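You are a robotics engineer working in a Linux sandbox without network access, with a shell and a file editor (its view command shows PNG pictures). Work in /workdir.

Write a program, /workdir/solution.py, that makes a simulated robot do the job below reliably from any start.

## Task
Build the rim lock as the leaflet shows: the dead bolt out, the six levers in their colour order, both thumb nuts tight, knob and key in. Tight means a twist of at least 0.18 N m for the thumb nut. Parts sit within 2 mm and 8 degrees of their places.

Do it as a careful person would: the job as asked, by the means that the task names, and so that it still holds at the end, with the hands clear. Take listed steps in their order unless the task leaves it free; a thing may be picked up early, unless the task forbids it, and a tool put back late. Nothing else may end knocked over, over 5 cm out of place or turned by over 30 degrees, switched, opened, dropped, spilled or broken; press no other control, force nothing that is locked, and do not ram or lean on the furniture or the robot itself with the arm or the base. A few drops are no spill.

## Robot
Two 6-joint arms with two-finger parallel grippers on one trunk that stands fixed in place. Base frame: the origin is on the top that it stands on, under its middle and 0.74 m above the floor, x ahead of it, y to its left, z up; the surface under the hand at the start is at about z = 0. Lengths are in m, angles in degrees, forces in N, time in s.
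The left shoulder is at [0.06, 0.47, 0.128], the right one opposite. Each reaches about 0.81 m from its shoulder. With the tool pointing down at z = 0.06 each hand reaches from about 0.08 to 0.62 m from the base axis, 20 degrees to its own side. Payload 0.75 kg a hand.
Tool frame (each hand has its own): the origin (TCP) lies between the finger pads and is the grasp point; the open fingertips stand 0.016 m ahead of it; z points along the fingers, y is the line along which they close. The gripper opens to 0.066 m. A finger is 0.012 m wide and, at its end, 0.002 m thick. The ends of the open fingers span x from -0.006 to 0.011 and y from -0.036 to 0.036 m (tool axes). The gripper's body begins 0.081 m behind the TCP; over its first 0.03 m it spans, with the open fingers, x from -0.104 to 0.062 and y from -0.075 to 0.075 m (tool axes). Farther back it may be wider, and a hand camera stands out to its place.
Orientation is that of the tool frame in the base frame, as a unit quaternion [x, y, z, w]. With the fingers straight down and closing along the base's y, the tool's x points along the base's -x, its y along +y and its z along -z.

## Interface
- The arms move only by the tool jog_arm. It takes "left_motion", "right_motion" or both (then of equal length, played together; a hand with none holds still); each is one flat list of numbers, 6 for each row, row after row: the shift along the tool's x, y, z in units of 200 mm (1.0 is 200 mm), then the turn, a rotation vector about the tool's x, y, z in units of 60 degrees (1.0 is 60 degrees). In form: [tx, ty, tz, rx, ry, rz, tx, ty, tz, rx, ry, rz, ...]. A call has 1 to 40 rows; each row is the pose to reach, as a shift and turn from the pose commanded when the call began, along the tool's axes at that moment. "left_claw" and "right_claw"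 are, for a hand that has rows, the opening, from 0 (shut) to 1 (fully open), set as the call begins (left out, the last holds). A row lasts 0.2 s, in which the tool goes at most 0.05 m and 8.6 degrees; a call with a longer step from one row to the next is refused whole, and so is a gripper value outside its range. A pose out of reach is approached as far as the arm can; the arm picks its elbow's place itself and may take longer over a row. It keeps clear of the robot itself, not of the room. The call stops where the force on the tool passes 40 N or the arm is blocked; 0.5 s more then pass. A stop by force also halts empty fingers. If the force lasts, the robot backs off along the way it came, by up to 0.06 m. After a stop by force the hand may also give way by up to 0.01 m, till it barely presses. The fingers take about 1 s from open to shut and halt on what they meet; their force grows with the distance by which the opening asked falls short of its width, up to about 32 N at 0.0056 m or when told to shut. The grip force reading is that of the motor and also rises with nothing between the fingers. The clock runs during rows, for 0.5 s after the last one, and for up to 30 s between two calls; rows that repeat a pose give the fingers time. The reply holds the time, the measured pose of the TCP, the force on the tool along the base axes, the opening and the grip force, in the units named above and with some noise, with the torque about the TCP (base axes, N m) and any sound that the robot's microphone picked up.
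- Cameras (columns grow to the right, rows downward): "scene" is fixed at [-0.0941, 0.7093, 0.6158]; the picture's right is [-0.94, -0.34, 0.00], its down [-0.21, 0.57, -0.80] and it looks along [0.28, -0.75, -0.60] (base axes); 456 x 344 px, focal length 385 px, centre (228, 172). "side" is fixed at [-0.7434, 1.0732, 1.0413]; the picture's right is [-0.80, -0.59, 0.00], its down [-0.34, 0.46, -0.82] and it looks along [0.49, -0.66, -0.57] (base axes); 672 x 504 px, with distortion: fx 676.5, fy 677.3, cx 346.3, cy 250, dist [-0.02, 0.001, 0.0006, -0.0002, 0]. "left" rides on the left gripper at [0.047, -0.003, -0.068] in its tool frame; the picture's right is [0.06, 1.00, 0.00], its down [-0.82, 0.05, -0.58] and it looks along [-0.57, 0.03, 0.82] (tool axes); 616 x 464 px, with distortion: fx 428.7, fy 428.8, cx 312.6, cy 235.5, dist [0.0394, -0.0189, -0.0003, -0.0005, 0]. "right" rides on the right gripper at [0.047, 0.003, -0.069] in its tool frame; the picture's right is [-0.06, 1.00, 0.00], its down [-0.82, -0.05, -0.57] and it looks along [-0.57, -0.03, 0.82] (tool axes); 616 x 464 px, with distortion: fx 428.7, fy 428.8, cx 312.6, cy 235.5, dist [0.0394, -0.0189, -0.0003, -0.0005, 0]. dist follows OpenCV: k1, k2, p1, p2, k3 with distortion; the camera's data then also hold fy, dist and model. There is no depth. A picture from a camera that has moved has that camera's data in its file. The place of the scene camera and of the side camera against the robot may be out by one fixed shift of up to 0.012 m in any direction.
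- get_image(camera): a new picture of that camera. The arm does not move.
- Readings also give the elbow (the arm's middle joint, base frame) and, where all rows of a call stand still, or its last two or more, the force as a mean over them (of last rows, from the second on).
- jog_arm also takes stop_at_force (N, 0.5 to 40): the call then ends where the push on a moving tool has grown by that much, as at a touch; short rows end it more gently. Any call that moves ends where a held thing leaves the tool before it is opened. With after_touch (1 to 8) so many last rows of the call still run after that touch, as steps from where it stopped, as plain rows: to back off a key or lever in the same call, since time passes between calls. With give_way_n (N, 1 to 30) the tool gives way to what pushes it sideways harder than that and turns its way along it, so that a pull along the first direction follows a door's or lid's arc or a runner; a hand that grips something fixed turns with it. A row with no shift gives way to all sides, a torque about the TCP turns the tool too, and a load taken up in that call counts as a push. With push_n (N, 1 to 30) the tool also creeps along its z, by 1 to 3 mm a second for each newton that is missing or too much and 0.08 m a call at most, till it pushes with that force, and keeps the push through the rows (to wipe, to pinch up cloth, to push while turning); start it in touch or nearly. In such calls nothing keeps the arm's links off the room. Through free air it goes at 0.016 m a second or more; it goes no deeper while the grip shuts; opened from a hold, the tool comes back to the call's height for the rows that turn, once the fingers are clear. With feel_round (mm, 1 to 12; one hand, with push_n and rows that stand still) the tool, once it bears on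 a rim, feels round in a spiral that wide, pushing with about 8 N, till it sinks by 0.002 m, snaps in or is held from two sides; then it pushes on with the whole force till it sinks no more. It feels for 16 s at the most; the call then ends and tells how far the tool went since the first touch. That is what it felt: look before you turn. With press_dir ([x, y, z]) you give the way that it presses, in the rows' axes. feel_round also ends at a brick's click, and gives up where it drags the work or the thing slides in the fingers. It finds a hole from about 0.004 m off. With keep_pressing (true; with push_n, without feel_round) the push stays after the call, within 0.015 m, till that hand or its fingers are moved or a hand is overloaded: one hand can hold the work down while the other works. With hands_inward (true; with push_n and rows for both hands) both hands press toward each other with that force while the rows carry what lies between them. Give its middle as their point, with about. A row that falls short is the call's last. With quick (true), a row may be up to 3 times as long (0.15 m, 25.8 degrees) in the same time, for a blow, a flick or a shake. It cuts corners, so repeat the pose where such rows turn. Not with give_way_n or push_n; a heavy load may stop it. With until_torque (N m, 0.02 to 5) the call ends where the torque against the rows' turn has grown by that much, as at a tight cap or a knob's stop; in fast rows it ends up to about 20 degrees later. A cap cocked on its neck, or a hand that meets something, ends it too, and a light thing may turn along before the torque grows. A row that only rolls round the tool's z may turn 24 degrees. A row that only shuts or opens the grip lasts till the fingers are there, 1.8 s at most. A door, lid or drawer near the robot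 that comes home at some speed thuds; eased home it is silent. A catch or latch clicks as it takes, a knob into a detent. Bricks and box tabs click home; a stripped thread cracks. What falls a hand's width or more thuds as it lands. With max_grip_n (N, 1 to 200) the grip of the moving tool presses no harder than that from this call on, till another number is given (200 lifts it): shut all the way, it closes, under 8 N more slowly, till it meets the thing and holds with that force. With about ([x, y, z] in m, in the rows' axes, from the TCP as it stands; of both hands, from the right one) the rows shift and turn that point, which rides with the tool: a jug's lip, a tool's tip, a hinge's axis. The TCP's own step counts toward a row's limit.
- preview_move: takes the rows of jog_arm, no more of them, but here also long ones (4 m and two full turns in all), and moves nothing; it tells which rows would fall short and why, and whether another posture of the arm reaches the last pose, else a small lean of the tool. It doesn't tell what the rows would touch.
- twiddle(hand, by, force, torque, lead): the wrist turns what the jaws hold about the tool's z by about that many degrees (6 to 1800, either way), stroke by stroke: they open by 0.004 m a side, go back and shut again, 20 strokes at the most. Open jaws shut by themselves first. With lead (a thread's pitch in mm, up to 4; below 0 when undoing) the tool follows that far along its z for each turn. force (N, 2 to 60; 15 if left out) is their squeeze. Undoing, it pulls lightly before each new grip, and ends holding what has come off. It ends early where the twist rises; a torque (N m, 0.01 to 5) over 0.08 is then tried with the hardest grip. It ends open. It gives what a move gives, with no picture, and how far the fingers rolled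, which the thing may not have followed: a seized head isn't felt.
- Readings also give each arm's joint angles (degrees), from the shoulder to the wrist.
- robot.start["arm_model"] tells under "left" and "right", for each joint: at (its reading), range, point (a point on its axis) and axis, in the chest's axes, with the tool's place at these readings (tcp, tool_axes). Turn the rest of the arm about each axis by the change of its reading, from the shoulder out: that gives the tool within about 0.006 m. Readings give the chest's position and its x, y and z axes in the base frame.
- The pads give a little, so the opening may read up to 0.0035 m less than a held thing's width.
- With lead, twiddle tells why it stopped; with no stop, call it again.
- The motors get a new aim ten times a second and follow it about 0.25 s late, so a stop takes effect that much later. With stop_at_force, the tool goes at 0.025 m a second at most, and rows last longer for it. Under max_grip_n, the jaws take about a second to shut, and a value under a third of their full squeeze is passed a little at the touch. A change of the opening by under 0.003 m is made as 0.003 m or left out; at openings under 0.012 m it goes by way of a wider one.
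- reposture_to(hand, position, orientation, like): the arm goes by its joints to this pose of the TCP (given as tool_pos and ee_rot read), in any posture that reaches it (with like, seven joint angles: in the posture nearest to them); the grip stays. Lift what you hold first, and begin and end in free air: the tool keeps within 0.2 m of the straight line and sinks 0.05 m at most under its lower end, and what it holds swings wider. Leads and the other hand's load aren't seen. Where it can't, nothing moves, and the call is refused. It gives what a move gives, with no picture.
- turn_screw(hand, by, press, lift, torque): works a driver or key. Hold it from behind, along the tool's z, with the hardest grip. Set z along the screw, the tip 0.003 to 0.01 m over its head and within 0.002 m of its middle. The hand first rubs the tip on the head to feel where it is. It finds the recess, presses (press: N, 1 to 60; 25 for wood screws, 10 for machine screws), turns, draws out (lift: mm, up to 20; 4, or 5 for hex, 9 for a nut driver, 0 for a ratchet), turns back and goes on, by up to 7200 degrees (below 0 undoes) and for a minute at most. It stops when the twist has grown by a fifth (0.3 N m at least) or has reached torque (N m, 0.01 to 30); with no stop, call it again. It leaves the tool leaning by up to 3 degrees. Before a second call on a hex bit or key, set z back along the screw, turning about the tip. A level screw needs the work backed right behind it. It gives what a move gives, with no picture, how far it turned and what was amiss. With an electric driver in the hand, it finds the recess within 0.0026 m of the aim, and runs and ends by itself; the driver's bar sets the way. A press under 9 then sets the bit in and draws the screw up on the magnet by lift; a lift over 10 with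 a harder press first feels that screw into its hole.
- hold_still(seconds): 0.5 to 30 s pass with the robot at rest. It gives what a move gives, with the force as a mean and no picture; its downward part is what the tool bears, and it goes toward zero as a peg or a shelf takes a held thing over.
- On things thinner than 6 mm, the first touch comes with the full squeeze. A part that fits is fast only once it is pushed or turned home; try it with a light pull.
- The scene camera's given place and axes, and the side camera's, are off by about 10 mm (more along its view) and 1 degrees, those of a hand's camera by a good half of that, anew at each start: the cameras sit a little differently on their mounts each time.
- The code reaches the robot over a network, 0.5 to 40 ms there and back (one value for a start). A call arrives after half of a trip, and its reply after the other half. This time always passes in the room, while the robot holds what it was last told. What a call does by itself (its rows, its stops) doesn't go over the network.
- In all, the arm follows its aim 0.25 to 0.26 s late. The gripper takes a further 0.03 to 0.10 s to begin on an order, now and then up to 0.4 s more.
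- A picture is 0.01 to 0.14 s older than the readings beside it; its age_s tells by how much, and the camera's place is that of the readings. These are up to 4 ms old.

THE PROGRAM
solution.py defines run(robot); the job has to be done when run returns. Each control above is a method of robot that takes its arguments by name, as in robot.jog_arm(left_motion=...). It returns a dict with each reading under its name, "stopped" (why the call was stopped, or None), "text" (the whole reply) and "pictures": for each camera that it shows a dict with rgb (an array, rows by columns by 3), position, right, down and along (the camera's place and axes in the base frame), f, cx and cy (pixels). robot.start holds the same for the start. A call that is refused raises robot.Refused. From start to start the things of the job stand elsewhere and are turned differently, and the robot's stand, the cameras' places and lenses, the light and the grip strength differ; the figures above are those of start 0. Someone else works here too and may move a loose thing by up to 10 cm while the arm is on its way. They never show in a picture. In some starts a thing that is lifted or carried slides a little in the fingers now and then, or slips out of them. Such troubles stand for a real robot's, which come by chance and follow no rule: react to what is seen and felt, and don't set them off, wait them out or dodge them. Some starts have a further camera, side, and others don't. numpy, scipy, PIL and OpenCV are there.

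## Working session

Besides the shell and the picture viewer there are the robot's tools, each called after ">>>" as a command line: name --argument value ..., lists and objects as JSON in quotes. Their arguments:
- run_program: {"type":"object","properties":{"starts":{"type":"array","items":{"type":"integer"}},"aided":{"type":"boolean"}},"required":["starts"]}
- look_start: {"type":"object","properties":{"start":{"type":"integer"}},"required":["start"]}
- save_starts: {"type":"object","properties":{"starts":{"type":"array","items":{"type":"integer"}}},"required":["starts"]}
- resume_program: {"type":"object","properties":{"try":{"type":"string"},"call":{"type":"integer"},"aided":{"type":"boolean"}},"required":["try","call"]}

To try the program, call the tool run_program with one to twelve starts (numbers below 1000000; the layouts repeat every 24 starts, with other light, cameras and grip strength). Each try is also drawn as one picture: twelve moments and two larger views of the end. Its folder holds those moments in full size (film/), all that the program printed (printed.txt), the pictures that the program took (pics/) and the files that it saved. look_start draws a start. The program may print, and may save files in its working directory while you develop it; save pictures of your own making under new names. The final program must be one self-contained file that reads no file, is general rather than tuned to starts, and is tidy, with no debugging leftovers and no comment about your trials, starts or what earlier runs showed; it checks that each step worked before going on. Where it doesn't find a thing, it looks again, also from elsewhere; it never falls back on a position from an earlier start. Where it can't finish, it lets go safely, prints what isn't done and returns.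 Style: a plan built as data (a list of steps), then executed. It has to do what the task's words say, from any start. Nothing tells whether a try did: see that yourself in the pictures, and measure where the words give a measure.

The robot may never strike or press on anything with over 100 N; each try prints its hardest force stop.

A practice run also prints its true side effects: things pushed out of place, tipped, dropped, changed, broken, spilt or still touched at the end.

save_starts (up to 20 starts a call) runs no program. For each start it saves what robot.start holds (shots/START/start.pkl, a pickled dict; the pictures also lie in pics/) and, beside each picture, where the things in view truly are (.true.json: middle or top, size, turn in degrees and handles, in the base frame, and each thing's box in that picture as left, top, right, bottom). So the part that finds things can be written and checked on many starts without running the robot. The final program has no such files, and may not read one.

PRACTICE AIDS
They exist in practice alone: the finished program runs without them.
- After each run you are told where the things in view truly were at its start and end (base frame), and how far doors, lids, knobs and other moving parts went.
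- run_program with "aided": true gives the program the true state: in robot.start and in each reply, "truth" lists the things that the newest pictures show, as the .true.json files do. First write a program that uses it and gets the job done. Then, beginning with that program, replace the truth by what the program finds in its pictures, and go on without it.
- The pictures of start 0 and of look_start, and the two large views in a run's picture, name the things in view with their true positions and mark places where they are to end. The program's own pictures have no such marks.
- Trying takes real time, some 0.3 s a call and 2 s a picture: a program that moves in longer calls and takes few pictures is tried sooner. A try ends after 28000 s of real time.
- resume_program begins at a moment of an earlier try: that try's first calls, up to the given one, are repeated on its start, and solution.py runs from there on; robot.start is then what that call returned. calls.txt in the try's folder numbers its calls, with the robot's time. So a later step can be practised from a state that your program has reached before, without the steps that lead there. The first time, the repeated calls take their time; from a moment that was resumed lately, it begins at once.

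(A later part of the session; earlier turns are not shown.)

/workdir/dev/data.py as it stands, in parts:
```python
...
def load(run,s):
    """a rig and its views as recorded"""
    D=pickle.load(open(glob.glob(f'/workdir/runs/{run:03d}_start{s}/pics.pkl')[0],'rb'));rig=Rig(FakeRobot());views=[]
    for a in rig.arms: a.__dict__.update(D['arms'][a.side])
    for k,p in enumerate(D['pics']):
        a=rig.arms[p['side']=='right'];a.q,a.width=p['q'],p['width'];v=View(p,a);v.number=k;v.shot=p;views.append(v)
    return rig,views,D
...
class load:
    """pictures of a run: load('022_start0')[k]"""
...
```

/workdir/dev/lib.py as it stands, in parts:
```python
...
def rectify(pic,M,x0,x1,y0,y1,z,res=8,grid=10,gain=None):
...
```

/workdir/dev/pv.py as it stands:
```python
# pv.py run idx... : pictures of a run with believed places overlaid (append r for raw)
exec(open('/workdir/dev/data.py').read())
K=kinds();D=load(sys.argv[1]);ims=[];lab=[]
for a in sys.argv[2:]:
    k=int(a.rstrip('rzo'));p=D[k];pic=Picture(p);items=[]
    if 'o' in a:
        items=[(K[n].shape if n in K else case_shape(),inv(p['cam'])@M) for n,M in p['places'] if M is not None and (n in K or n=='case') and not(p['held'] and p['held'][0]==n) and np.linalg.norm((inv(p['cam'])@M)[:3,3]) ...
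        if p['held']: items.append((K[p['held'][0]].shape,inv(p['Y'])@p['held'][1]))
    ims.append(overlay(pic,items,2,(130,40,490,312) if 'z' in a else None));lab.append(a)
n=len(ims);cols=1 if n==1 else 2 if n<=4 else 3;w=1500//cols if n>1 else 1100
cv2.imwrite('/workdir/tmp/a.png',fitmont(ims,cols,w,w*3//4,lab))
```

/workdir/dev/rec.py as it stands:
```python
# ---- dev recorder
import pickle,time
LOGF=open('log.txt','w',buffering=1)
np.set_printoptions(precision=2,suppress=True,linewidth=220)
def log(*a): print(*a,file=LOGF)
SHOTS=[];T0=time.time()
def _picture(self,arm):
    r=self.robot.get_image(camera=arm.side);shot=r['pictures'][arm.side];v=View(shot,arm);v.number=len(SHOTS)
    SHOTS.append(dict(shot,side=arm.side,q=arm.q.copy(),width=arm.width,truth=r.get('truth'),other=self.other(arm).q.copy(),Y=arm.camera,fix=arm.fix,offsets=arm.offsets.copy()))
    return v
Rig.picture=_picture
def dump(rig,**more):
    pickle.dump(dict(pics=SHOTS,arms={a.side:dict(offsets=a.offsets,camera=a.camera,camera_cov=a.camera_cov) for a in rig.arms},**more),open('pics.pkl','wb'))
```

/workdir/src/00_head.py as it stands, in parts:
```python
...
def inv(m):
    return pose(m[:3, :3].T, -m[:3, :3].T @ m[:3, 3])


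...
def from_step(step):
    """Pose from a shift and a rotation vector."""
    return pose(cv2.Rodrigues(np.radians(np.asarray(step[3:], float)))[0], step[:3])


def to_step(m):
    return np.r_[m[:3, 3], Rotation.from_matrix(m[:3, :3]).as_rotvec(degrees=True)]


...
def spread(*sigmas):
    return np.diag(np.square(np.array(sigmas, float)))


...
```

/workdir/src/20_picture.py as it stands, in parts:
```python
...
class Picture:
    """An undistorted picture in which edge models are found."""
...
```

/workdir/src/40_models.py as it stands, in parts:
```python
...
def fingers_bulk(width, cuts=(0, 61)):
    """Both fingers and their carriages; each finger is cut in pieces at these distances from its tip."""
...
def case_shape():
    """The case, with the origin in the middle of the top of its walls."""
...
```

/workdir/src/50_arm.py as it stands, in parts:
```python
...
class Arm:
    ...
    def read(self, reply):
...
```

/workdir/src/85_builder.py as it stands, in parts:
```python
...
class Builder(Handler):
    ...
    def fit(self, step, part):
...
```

View /workdir/tmp/a.png

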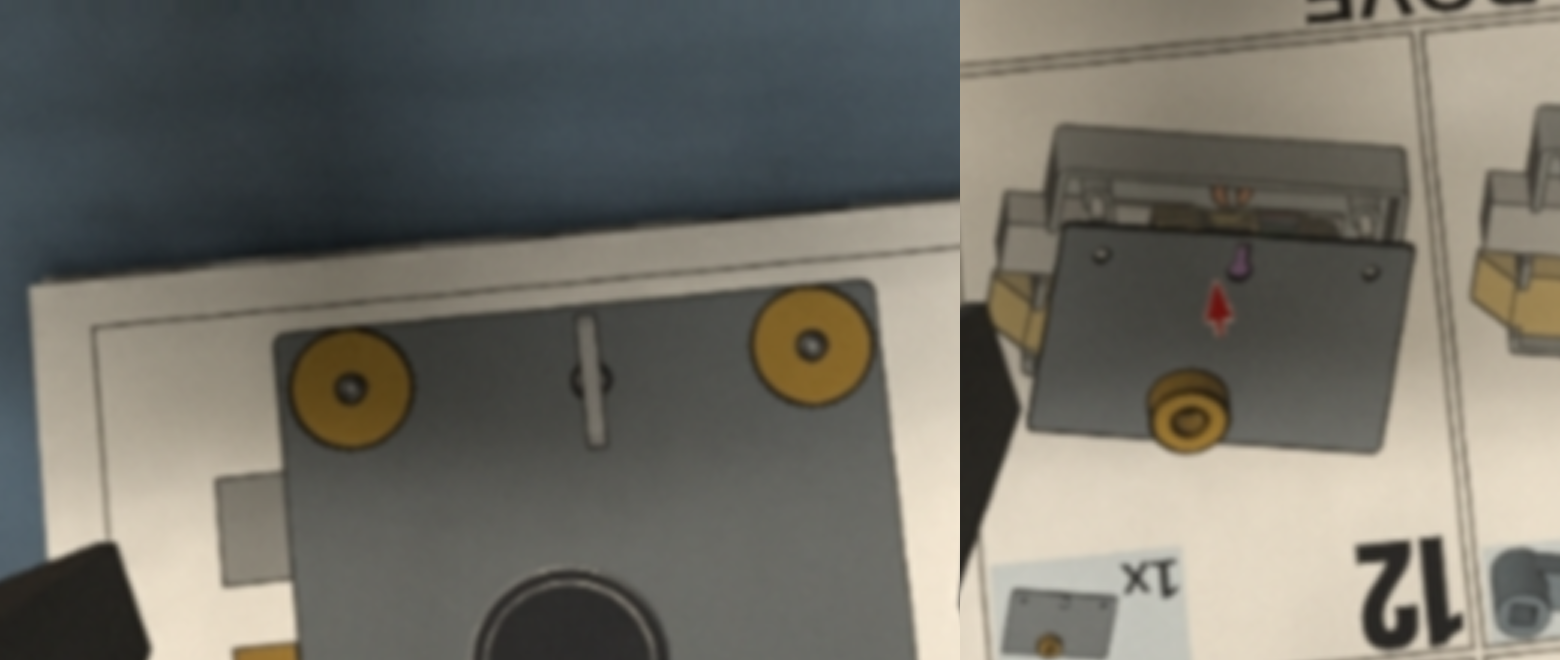

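```bash
cd /workdir && grep -A22 "==== step 10" runs/022_start6/log.txt | cut -c1-120; grep -h "seated" runs/022_start6/log.txt | tail -2; python3 - <<'E'
exec(open('/workdir/dev/data.py').read())
ims=[]
for run,k in (('022_start6',69),('022_start0',78),('022_start1',69)):
    p=load(run)[k];pic=Picture(p);C=from_step(to_step(dict(p['places'])['case']));cs=case_shape()
    f=pic.fit(cs,inv(p['cam'])@C,spread(1,1,1,.3,.3,.3),[(fingers_bulk(round(p['width'],1)),inv(p['Y']),1.5)]);print(f.score)
    ims.append(rectify(pic,f.place,-62,80,10,48,-10.4,10,5,gain=2))
cv2.imwrite('tmp/a.png',np.vstack(ims))
E
```

```text
==== step 10 latch spring call 339 cpu 54 real 691
[339 p66] move ('right', np.float64(0.8), 23, 15, 0, 0, 12)
[342 p67] latch spring 0.54 101 [-0.03  0.68 -0.31 -0.01 -0.19 -0.03]
[345 p67] before grip [ 0.48 -0.37 -0.33  0.08 -0.15  0.13]
[347 p67] after grip [ 1.19 -0.33 -0.25  0.12  0.13  0.08] 7.7
[350 p68] in hand 0.41 0.54 0.54 80 [-0.92 -0.25  1.39 -1.81  2.57  0.1 ]
[350 p68] case 0.61 80 [ 0.61 -0.31  0.18 -0.02 -0.19 -0.15]
[354 p68] over [ 0.72 -0.49 -9.23  1.72  1.03  0.51] 0 15
[355 p68]   lower 0 [-1.53  0.41 -5.28  1.84  1.22  0.8 ] [ 0.6  4.3 -0.9]
[356 p68]   lower 0 [-0.3  -0.29 -3.18  1.59  0.65  0.66] [0.3 2.7 1.5]
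[357 p68]   lower 0 [-0.26 -0.2  -0.5   1.57  0.47  0.31] [ 0.2  3.2 -0.1]
[361 p69] case 0.65 261 [ 0.14  0.02 -0.11 -0.01  0.07  0.1 ]
[361 p69] latch spring 0.41 101 [ 1.04  0.48 -0.07 -0.01  0.73  2.49]
[361 p69] seated [ 1.04  0.48 -0.07 -0.01  0.73  2.49] 0.65
  truth latch spring [0.211, 0.019, 0.024] 180.0 90
==== step 11 follower call 361 cpu 54 real 724
[363 p70] inspect follower 1 False False
[366 p71] inspect follower 2 0.6 [ 173.39 -362.5     8.78    7.53 -127.19  126.65]
[366 p71] move None
[366 p71] aside None
[366 p71] SNAG there is no way to take the follower
[371 p72] inspect follower 1 False False
[374 p73] inspect follower 2 0.48 [ 173.26 -362.61    8.76    7.67 -127.98  125.96]
[339 p66] seated [ 0.15  0.59  0.29 -0.47 -0.18 -0.41] 0.92
[361 p69] seated [ 1.04  0.48 -0.07 -0.01  0.73  2.49] 0.65
0.534921019588496
0.5250859596790951
0.45274435235498767
```

View /workdir/tmp/a.png

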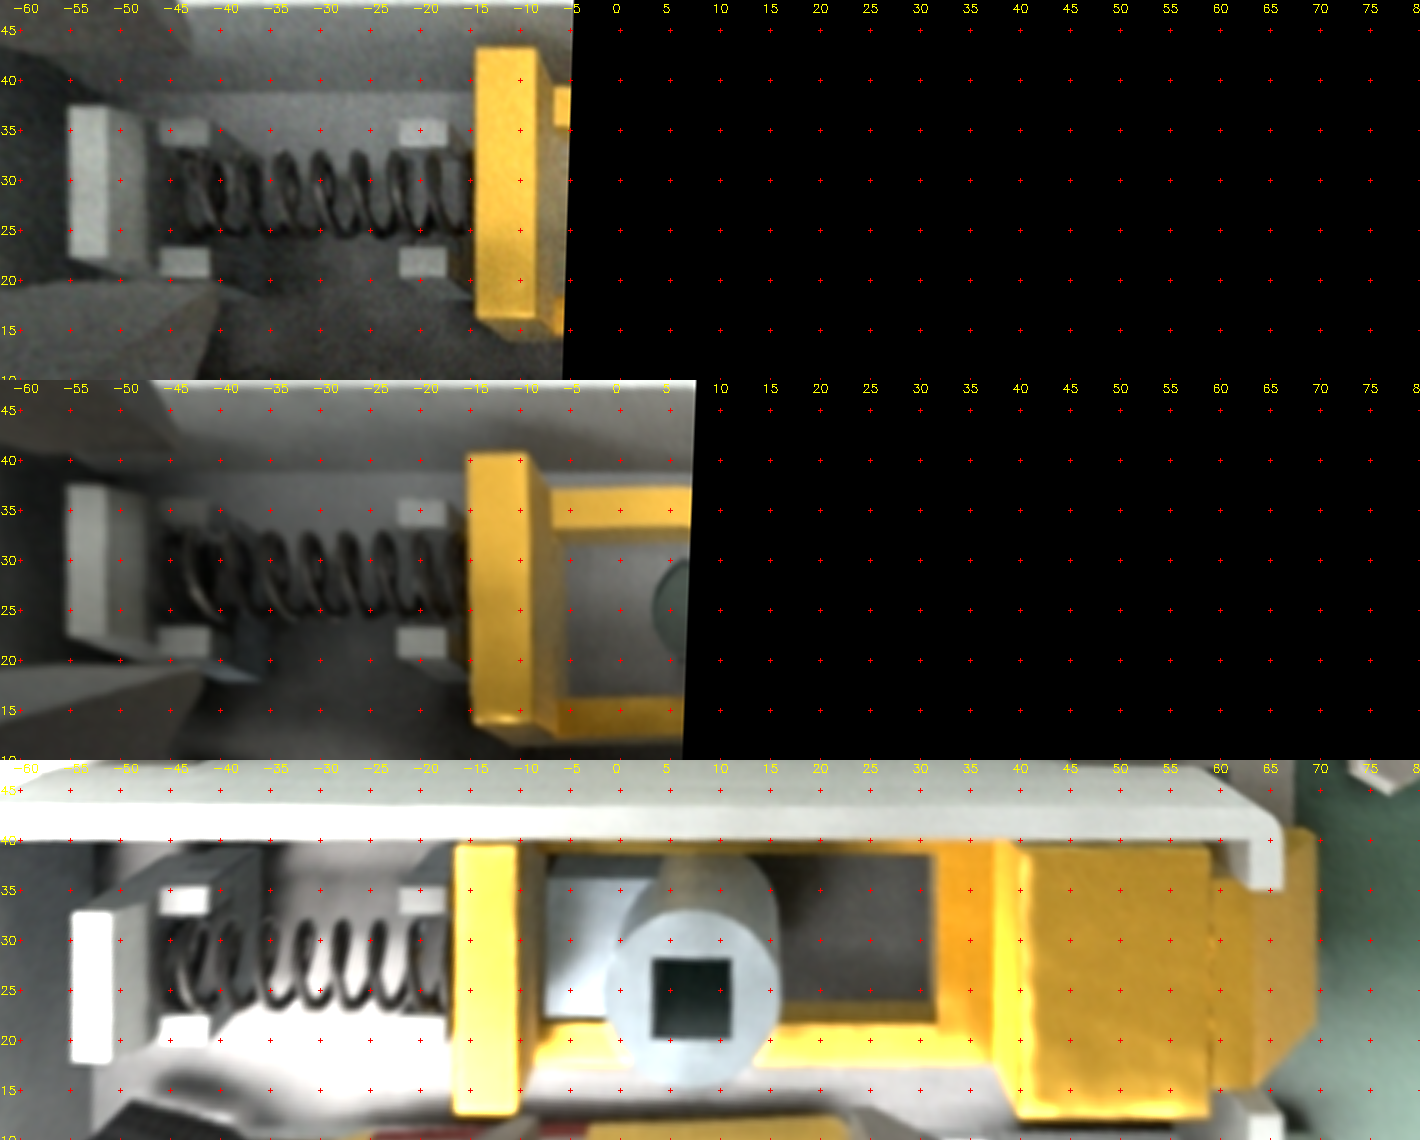

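```bash
cd /workdir && cat >> dev/data.py <<'E'
class OldView(View):
    def __init__(s,p,rig):
        Picture.__init__(s,p);s.arm=rig.arms[p['side']=='right'];s.q=p['q'];s.width=round(p['width'],1);s.fix=np.eye(4);s._cam=p['cam']
    @property
    def camera(s): return s.fix@s._cam
E
grep -h -B1 "] seated" runs/022*/log.txt | grep -v "^--" | paste - - | sed 's/\[[0-9]* p[0-9]*\]//g' | awk '{n=$1; sc=($2 ~ /^[0-9]/)?$2:$3; printf "%s:%s/%s ", n, sc, $NF} END {print ""}' | fold -w 220; python3 dev/pv.py 022_start16 62 63 64 && cp tmp/a.png tmp/b.png && python3 dev/pv.py 022_start13 36 37 38 35o && python3 -c "
import cv2,numpy as np
a=cv2.imread('tmp/a.png');b=cv2.imread('tmp/b.png');h=a.shape[0]//2;w=a.shape[1]//2
t=lambda i:[cv2.resize(x,(500,375),interpolation=cv2.INTER_AREA) for x in (i[:h,:w],i[:h,w:],i[h:,:w])]
cv2.imwrite('tmp/a.png',np.vstack([np.hstack(t(b)),np.hstack(t(a))]))"
```

```text
dead:0.79/1.0 red:0.92/0.5 white:0.83/0.5 blue:0.78/0.5 black:0.79/0.5 green:0.75/0.5 purple:0.83/0.5 key:0.76/0.91 packing:0.77/0.99 latch:0.74/0.93 latch:0.76/0.92 latch:0.38/0.48 follower:0.86/1.0 cover:0.75/0.5 cover
:0.71/1.0 dead:0.79/1.0 red:0.9/0.6 white:0.88/0.99 blue:0.93/0.78 black:0.84/0.88 green:0.8/0.9 purple:0.92/0.66 key:0.79/0.85 packing:0.74/0.99 latch:0.78/0.87 latch:0.44/0.66 follower:0.81/0.98 cover:0.7/0.5 dead:0.84
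/1.0 red:0.91/0.5 dead:0.76/0.99 red:0.91/0.5 white:0.83/0.5 blue:0.95/0.5 black:0.82/0.5 green:0.93/0.5 purple:0.86/0.5 key:0.76/0.87 packing:0.79/0.98 dead:0.78/1.0 red:0.89/0.5 white:0.8/0.5 blue:0.82/0.5 black:0.79/0
.5 green:0.85/0.5 purple:0.87/0.5 dead:0.77/0.99 red:0.9/0.5 white:0.8/0.5 blue:0.75/0.5 black:0.67/0.5 green:0.83/0.5 purple:0.84/0.5 key:0.7/0.96 packing:0.72/0.99 latch:0.75/0.92 latch:0.41/0.65 
```

View /workdir/tmp/a.png

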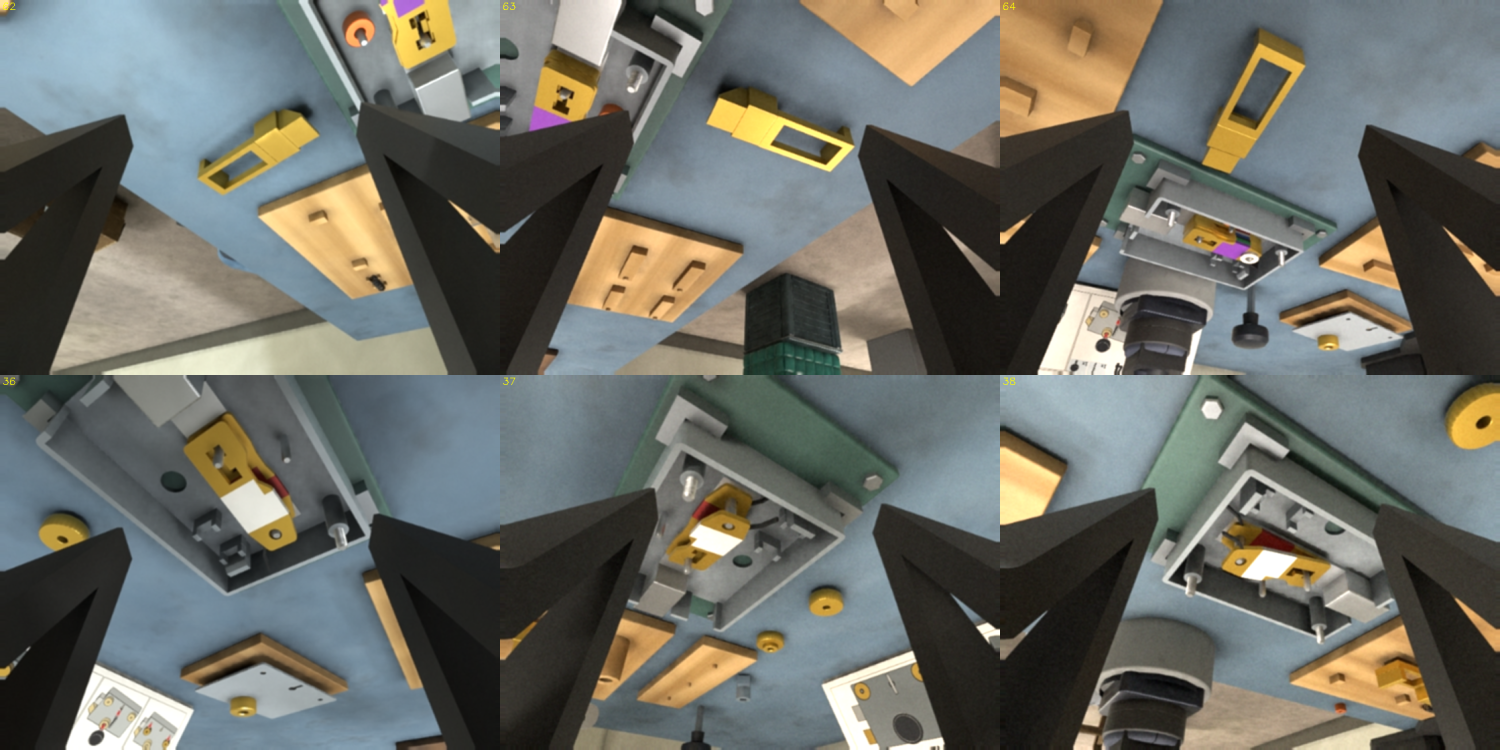

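```bash
cd /workdir && wc -l src/* && cat mk.sh && cat src/00_head* src/10_shape* src/20_picture*
```

```text
   102 src/00_head.py
   133 src/10_shape.py
   131 src/20_picture.py
    63 src/25_chart.py
    55 src/30_kin.py
   186 src/40_models.py
   193 src/50_arm.py
   105 src/52_view.py
    39 src/55_calib.py
   136 src/60_rig.py
    80 src/65_kinds.py
   273 src/70_bench.py
    99 src/75_planner.py
   152 src/80_fitter.py
   206 src/85_builder.py
    31 src/90_plan.py
    16 src/95_run.py
  2000 total
#!/bin/bash
# mk.sh LAST [run step]
cd /workdir
cat src/*.py dev/rec.py dev/x_run.py > solution.py
echo "LAST=$1" >> solution.py
if [ -n "$2" ]; then echo "RESUME=('$2',$3)" >> solution.py; grep "==== step $3 " runs/$2/log.txt; else echo "RESUME=None" >> solution.py; fi
python3 -c "import ast;ast.parse(open('solution.py').read())"
"""Builds the rim lock as its leaflet shows.  Lengths are in mm and angles in degrees."""
import collections
import functools
import itertools

import cv2
import numpy as np
from scipy.optimize import least_squares
from scipy.spatial import ConvexHull
from scipy.spatial.transform import Rotation


# ---------------------------------------------------------------- poses

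def turn(axis, angle):
    c, s = np.cos(np.radians(angle)), np.sin(np.radians(angle))
    i, j = (axis + 1) % 3, (axis + 2) % 3
    m = np.eye(4)
    m[i, i], m[i, j], m[j, i], m[j, j] = c, -s, s, c
    return m


def rx(angle):
    return turn(0, angle)


def ry(angle):
    return turn(1, angle)


def rz(angle):
    return turn(2, angle)


def at(x, y, z):
    m = np.eye(4)
    m[:3, 3] = x, y, z
    return m


def pose(rotation, position):
    m = at(*position)
    m[:3, :3] = rotation[:3, :3]
    return m


def inv(m):
    return pose(m[:3, :3].T, -m[:3, :3].T @ m[:3, 3])


def apply(m, points):
    return np.asarray(points, float) @ m[:3, :3].T + m[:3, 3]


def from_step(step):
    """Pose from a shift and a rotation vector."""
    return pose(cv2.Rodrigues(np.radians(np.asarray(step[3:], float)))[0], step[:3])


def to_step(m):
    return np.r_[m[:3, 3], Rotation.from_matrix(m[:3, :3]).as_rotvec(degrees=True)]


def line(start, end, spacing=15):
    """Poses on the straight way from one pose to another, without the first."""
    step = to_step(inv(start) @ end)
    count = int(np.ceil(max(np.linalg.norm(step[:3]) / spacing, np.linalg.norm(step[3:]) / 10, 1e-6)))
    return [start @ from_step(step * (k + 1) / count) for k in range(count)]


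def raised(place, height):
    return at(0, 0, height) @ place


def carry(m):
    """Matrix that takes a small step in a thing's axes to the axes in which it has the pose m."""
    a = np.zeros((6, 6))
    a[:3, :3] = a[3:, 3:] = m[:3, :3]
    a[:3, 3:] = np.radians(np.cross(m[:3, 3], m[:3, :3].T).T)
    return a


def spread(*sigmas):
    return np.diag(np.square(np.array(sigmas, float)))


def unit(v):
    return v / np.maximum(np.linalg.norm(v, axis=-1, keepdims=True), 1e-12)


def heading(m):
    return np.degrees(np.arctan2(m[1, 0], m[0, 0]))


def lean(m):
    return np.degrees(np.arccos(np.clip(m[2, 2], -1, 1)))


def wrap(angle, period=360):
    return (angle + period / 2) % period - period / 2


# ---------------------------------------------------------------- edge models

def circle(x, y, radius, n=24, start=0):
    a = np.radians(start) + np.arange(n) * 2 * np.pi / n
    return np.c_[x + radius * np.cos(a), y + radius * np.sin(a)]


def rectangle(x0, x1, y0, y1, radius=0):
    if not radius:
        return np.array([(x1, y1), (x0, y1), (x0, y0), (x1, y0)], float)
    centres = rectangle(x0 + radius, x1 - radius, y0 + radius, y1 - radius)
    return np.vstack([circle(*c, radius, 16, 90 * k)[:5] for k, c in enumerate(centres)])


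class Shape:
    """The edges of a rigid thing, and convex solids that stand for its bulk."""

    def __init__(self, vague=0.12):
        self.vague = vague  # how far its size may be from what pictures show
        self.edges = np.zeros((0, 5, 3))  # two ends, the normals of two faces, (is sharp, 0, 0)
        self.corners = []
        self._solids = self._samples = self._packed = None

    def loft(self, rings, hole=False, solid=True, place=np.eye(4)):
        """A skin over counter-clockwise rings of equally many points, from the bottom up."""
        rings = apply(place, rings)
        ahead = np.roll(rings, -1, axis=1)
        side = unit(np.cross(ahead[1:] - rings[:-1], rings[1:] - ahead[:-1])) * (-1 if hole else 1)
        cap = np.broadcast_to(place[:3, 2], side[:1].shape)
        faces = np.concatenate([-cap, side, cap])
        for a, b, m, n in ((rings, ahead, faces[:-1], faces[1:]),
                           (rings[:-1], rings[1:], side, np.roll(side, 1, axis=1))):
            sharp = (np.sum(m * n, axis=-1, keepdims=True) < 0.85) * np.array([1., 0, 0])
            self.edges = np.vstack([self.edges, np.stack([a, b, m, n, sharp], axis=2).reshape(-1, 5, 3)])
        if solid and not hole:
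            self.corners.append(rings.reshape(-1, 3))
        return self

    def prism(self, outline, z0, z1, **how):
        return self.loft([np.c_[outline, np.full(len(outline), z)] for z in (z0, z1)], **how)

    def box(self, x0, x1, y0, y1, z0, z1, **how):
        return self.prism(rectangle(x0, x1, y0, y1), z0, z1, **how)

    def lathe(self, x, y, profile, **how):
        return self.loft([np.c_[circle(x, y, r), np.full(24, z)] for r, z in profile], **how)

    def rod(self, x, y, radius, z0, z1, **how):
        return self.lathe(x, y, [(radius, z0), (radius, z1)], **how)

    def mark(self, points, normal=(0, 0, 1)):
        """An open line drawn on a face."""
        rows = [[a, b, normal, normal, (1, 0, 0)] for a, b in zip(points, points[1:])]
        self.edges = np.vstack([self.edges, np.array(rows, float)])
        return self

    def bulk(self, x0, x1, y0, y1, z0, z1):
        self.corners.append(np.array(list(itertools.product((x0, x1), (y0, y1), (z0, z1))), float))
        return self

    def add(self, other, place=np.eye(4), edges=True):
        if edges:
            moved = other.edges.copy()
            moved[:, :2] = apply(place, moved[:, :2])
            moved[:, 2:4] = moved[:, 2:4] @ place[:3, :3].T
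            self.edges = np.vstack([self.edges, moved])
        self.corners += [apply(place, c) for c in other.corners]
        return self

    @property
    def solids(self):
        if self._solids is None:
            self._solids = [np.unique(ConvexHull(c).equations.round(5), axis=0) for c in self.corners]
        return self._solids

    @property
    def hull(self):
        return np.vstack(self.corners)

    def separations(self, other, place):
        """How far each solid of another shape, at this place, lies outside the best face of each of these."""
        for shape in (self, other):
            if shape._packed is None:
                shape._packed = [(np.vstack(rows), np.cumsum([0] + [len(r) for r in rows[:-1]]))
                                 for rows in (shape.solids, shape.corners)]
        (planes, solids), (corners, others) = self._packed[0], other._packed[1]
        outside = planes[:, :3] @ apply(place, corners).T + planes[:, 3:]
        return np.maximum.reduceat(np.minimum.reduceat(outside, others, axis=1), solids, axis=0)

    def gap(self, other, place):
        """A lower bound for the distance to another shape that has this place in this one's axes."""
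        return np.maximum(self.separations(other, place), other.separations(self, inv(place)).T).min()

    @property
    def samples(self):
        """Points about a millimetre apart on the edges: the edge of each, and how far along it."""
        if self._samples is None:
            length = np.linalg.norm(self.edges[:, 1] - self.edges[:, 0], axis=1)
            counts = np.ceil(length / np.clip(length / 30, 1.0, 4.0)).astype(int) * (length > 0.05)
            index = np.repeat(np.arange(len(counts)), counts)
            self._samples = index, np.concatenate([(np.arange(n) + 0.5) / max(n, 1) for n in counts])
        return self._samples

    def points(self, index, along):
        return self.edges[index, 0] + along[:, None] * (self.edges[index, 1] - self.edges[index, 0])

    def seen_from(self, eye, most=2000):
        """The edge samples that face the eye and that the thing's own bulk leaves in sight."""
        index, along = self.samples
        points, edges = self.points(index, along), self.edges[index]
        toward = unit(eye - points)
        facing = np.einsum("nkj,nj->nk", edges[:, 2:4], toward)
        keep = np.where(edges[:, 4, 0] > 0, facing.max(axis=1) > 0.06, facing[:, 0] * facing[:, 1] < 0)
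        keep = np.flatnonzero(keep & (np.abs(np.sum(unit(edges[:, 1] - edges[:, 0]) * toward, axis=1)) < 0.98))
        keep = keep[np.linspace(0, len(keep) - 1, min(len(keep), most)).astype(int)]
        keep = keep[~self.hides(eye, points[keep])]
        return index[keep], along[keep]

    def hides(self, eye, points, margin=-0.12):
        """Which of the points the bulk, grown by the margin, hides from the eye."""
        hidden = np.zeros(len(points), bool)
        for planes in self.solids:
            a = planes[:, :3] @ eye + planes[:, 3] - margin
            b = points @ planes[:, :3].T + planes[:, 3] - margin
            near = ~((a > 0) & (b > 0)).any(axis=1)
            b = b[near]
            t = a / np.where(a == b, 1e-9, a - b)
            enter = np.where((a > 0) & (b <= 0), t, 0).max(axis=1)
            leave = np.where((a <= 0) & (b > 0), t, 1).min(axis=1)
            hidden[near] |= enter < leave
        return hidden


# ---------------------------------------------------------------- pictures

class Fit:
    """A pose in the camera, what the picture alone says about it, and how well the edges matched."""

    def __init__(self, place, info=np.zeros((6, 6)), pull=np.zeros(6), score=0.0, count=0):
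        self.place, self.info, self.pull, self.score, self.count = place, info, pull, score, count
        self.evidence = count * (score - 0.25)


class Picture:
    """An undistorted picture in which edge models are found."""

    def __init__(self, shot):
        self.focal = np.array([shot["f"], shot.get("fy", shot["f"])])
        self.centre = np.array([shot["cx"], shot["cy"]])
        self.size = shot["rgb"].shape[1::-1]
        lens = np.array([[self.focal[0], 0, self.centre[0]], [0, self.focal[1], self.centre[1]], [0, 0, 1]])
        maps = cv2.initUndistortRectifyMap(lens, np.array(shot.get("dist", np.zeros(5)), float), None, lens,
                                           self.size, cv2.CV_32FC1)
        raw = cv2.remap(shot["rgb"].astype(np.float32), *maps, cv2.INTER_CUBIC, borderMode=cv2.BORDER_REPLICATE)
        self.rgb = cv2.GaussianBlur(np.clip(raw, 0, 255), (0, 0), 0.8)
        self.slopes = [cv2.Scharr(self.rgb, cv2.CV_32F, *d) / 32 for d in ((1, 0), (0, 1))]
        level = cv2.GaussianBlur(self.rgb.mean(axis=2), (0, 0), 2)
        self.grain = float(np.percentile(np.linalg.norm(self.slopes[0], axis=2), 35))
        self.faint = (0.5 + 1.6 * self.grain + 0.02 * level).astype(np.float32)
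        axes = np.c_[shot["right"], shot["down"], shot["along"]]
        self.given = pose(Rotation.from_matrix(axes).as_matrix(), np.array(shot["position"]) * 1000)

    def project(self, points):
        return points[..., :2] / np.maximum(points[..., 2:], 1e-3) * self.focal + self.centre

    def rays(self, pixels):
        flat = (np.asarray(pixels, float) - self.centre) / self.focal
        return np.concatenate([flat, np.ones_like(flat[..., :1])], axis=-1)

    def inside(self, pixels, border=4):
        return np.all((pixels > border) & (pixels < np.array(self.size) - 1 - border), axis=-1)

    @staticmethod
    def read(layer, pixels):
        pixels = pixels.astype(np.float32)
        return cv2.remap(layer, pixels[..., 0], pixels[..., 1], cv2.INTER_LINEAR, borderMode=cv2.BORDER_REPLICATE)

    def clear(self, seen, blockers):
        """Which points, given in the camera, are in the picture and behind no blocker: (shape, place, margin)."""
        keep = (seen[:, 2] > 20) & self.inside(self.project(seen))
        for other, where, margin in blockers:
            k = np.flatnonzero(keep)
            keep[k] = ~other.hides(inv(where)[:3, 3], apply(inv(where), seen[k]), margin)
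        return keep

    def visible(self, shape, place, blockers=()):
        index, along = shape.seen_from(inv(place)[:3, 3])
        keep = self.clear(apply(place, shape.points(index, along)), blockers)
        return index[keep], along[keep]

    def outline(self, shape, place, index, along):
        """Pixels of edge samples, and the edges' normals there."""
        points = shape.points(index, along)
        pixels = self.project(apply(place, points))
        ahead = self.project(apply(place, points + 0.1 * unit(shape.edges[index, 1] - shape.edges[index, 0])))
        return points, pixels, unit(ahead - pixels)[:, ::-1] * [1, -1]

    def across(self, pixels, normals):
        """Slope across edges with these normals, and how sure it is (0 to 1) that one runs there."""
        gx, gy = (self.read(s, pixels) for s in self.slopes)
        nx, ny = normals[:, None, :1], normals[:, None, 1:]
        slope = np.linalg.norm(gx * nx + gy * ny, axis=-1)
        clean = np.maximum(slope - 1.2 * np.linalg.norm(gy * nx - gx * ny, axis=-1), 0) ** 2
        return slope, clean / (clean + self.read(self.faint, pixels) ** 2)

    def edges_near(self, pixels, normals, reach):
        """For each sample the offsets of the edges found along its normal, and their weights."""
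        offsets = np.arange(-int(reach) - 1, int(reach) + 2, dtype=float)
        slope, sure = self.across(pixels[:, None] + offsets[None, :, None] * normals[:, None], normals)
        a, b, c = slope[:, :-2], slope[:, 1:-1], slope[:, 2:]
        peak = (b > a) & (b >= c)
        fine = np.where(peak, 0.5 * (a - c) / np.minimum(a - 2 * b + c, -1e-6), 0)
        return offsets[1:-1] + fine, peak * sure[:, 1:-1]

    def rates(self, place, points, normals):
        """How many pixels each sample moves along its normal for a step of the shape in its own axes."""
        seen = apply(place, points)
        scaled = normals * self.focal / seen[:, 2:]
        g = np.c_[scaled, -np.sum(scaled * seen[:, :2], axis=1) / seen[:, 2]] @ place[:3, :3]
        return np.c_[g, np.radians(np.cross(points, g))]

    def fit(self, shape, start, cov, blockers=(), reach=6.0, prior=None):
        """Pulls the shape onto the edges within reach pixels, held to the prior pose by cov."""
        stiff, prior = np.linalg.inv(cov), start if prior is None else prior
        place, index = start, None
        for width in [w for w in (16, 9, 5, 2.5) if w < reach] + [1.4, 0.8]:
            if index is None or width > 2:
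                index, along = self.visible(shape, place, blockers)
            if len(index) < 8:
                return Fit(start)
            points, pixels, normals = self.outline(shape, place, index, along)
            offsets, sure = self.edges_near(pixels, normals, 2.5 * width + 1)
            rates, rows = self.rates(place, points, normals), np.arange(len(index))
            # the samples of one edge err together, and so count for less than their number
            share = 1 / (0.25 + 0.03 * np.bincount(index)[index]) / max(1.0, (width / 2) ** 2)
            away, step = to_step(inv(prior) @ place), np.zeros(6)
            for _ in range(5):
                miss = offsets - (rates @ step)[:, None]
                weights = sure / (1 + (miss / width) ** 2) ** 2
                best = weights.argmax(axis=1)
                w = weights[rows, best] * share
                info = rates.T @ (rates * w[:, None])
                step = np.linalg.solve(info + stiff, rates.T @ (w * offsets[rows, best]) - stiff @ away)
            place = place @ from_step(step)
        miss = offsets[rows, best] - rates @ step
        score = np.mean(sure[rows, best] * np.exp(-0.5 * (miss / 0.9) ** 2))
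        return Fit(place, info, rates.T @ (w * miss), float(score), len(index))

    def slide(self, shape, place, reach, blockers=(), keep=1):
        """The best places of the shape when it is shifted across the view by up to reach pixels."""
        index, along = self.visible(shape, place, blockers)
        if len(index) < 8:
            return []
        pick = np.linspace(0, len(index) - 1, min(len(index), 260)).astype(int)
        points, pixels, normals = self.outline(shape, place, index[pick], along[pick])
        steps = np.arange(-reach, reach + 1, 2.0)
        shifts = np.stack(np.meshgrid(steps, steps), axis=-1).reshape(-1, 2)
        score = self.across(pixels[:, None] + shifts[None], normals)[1].mean(axis=0).reshape(len(steps), -1)
        peaks = np.flatnonzero(score >= cv2.dilate(score, np.ones((5, 5), np.uint8)))
        depth = apply(place, points)[:, 2].mean()
        return [(score.flat[k], at(*(shifts[k] / self.focal * depth), 0) @ place)
                for k in peaks[np.argsort(-score.flat[peaks])[:keep]]]
```

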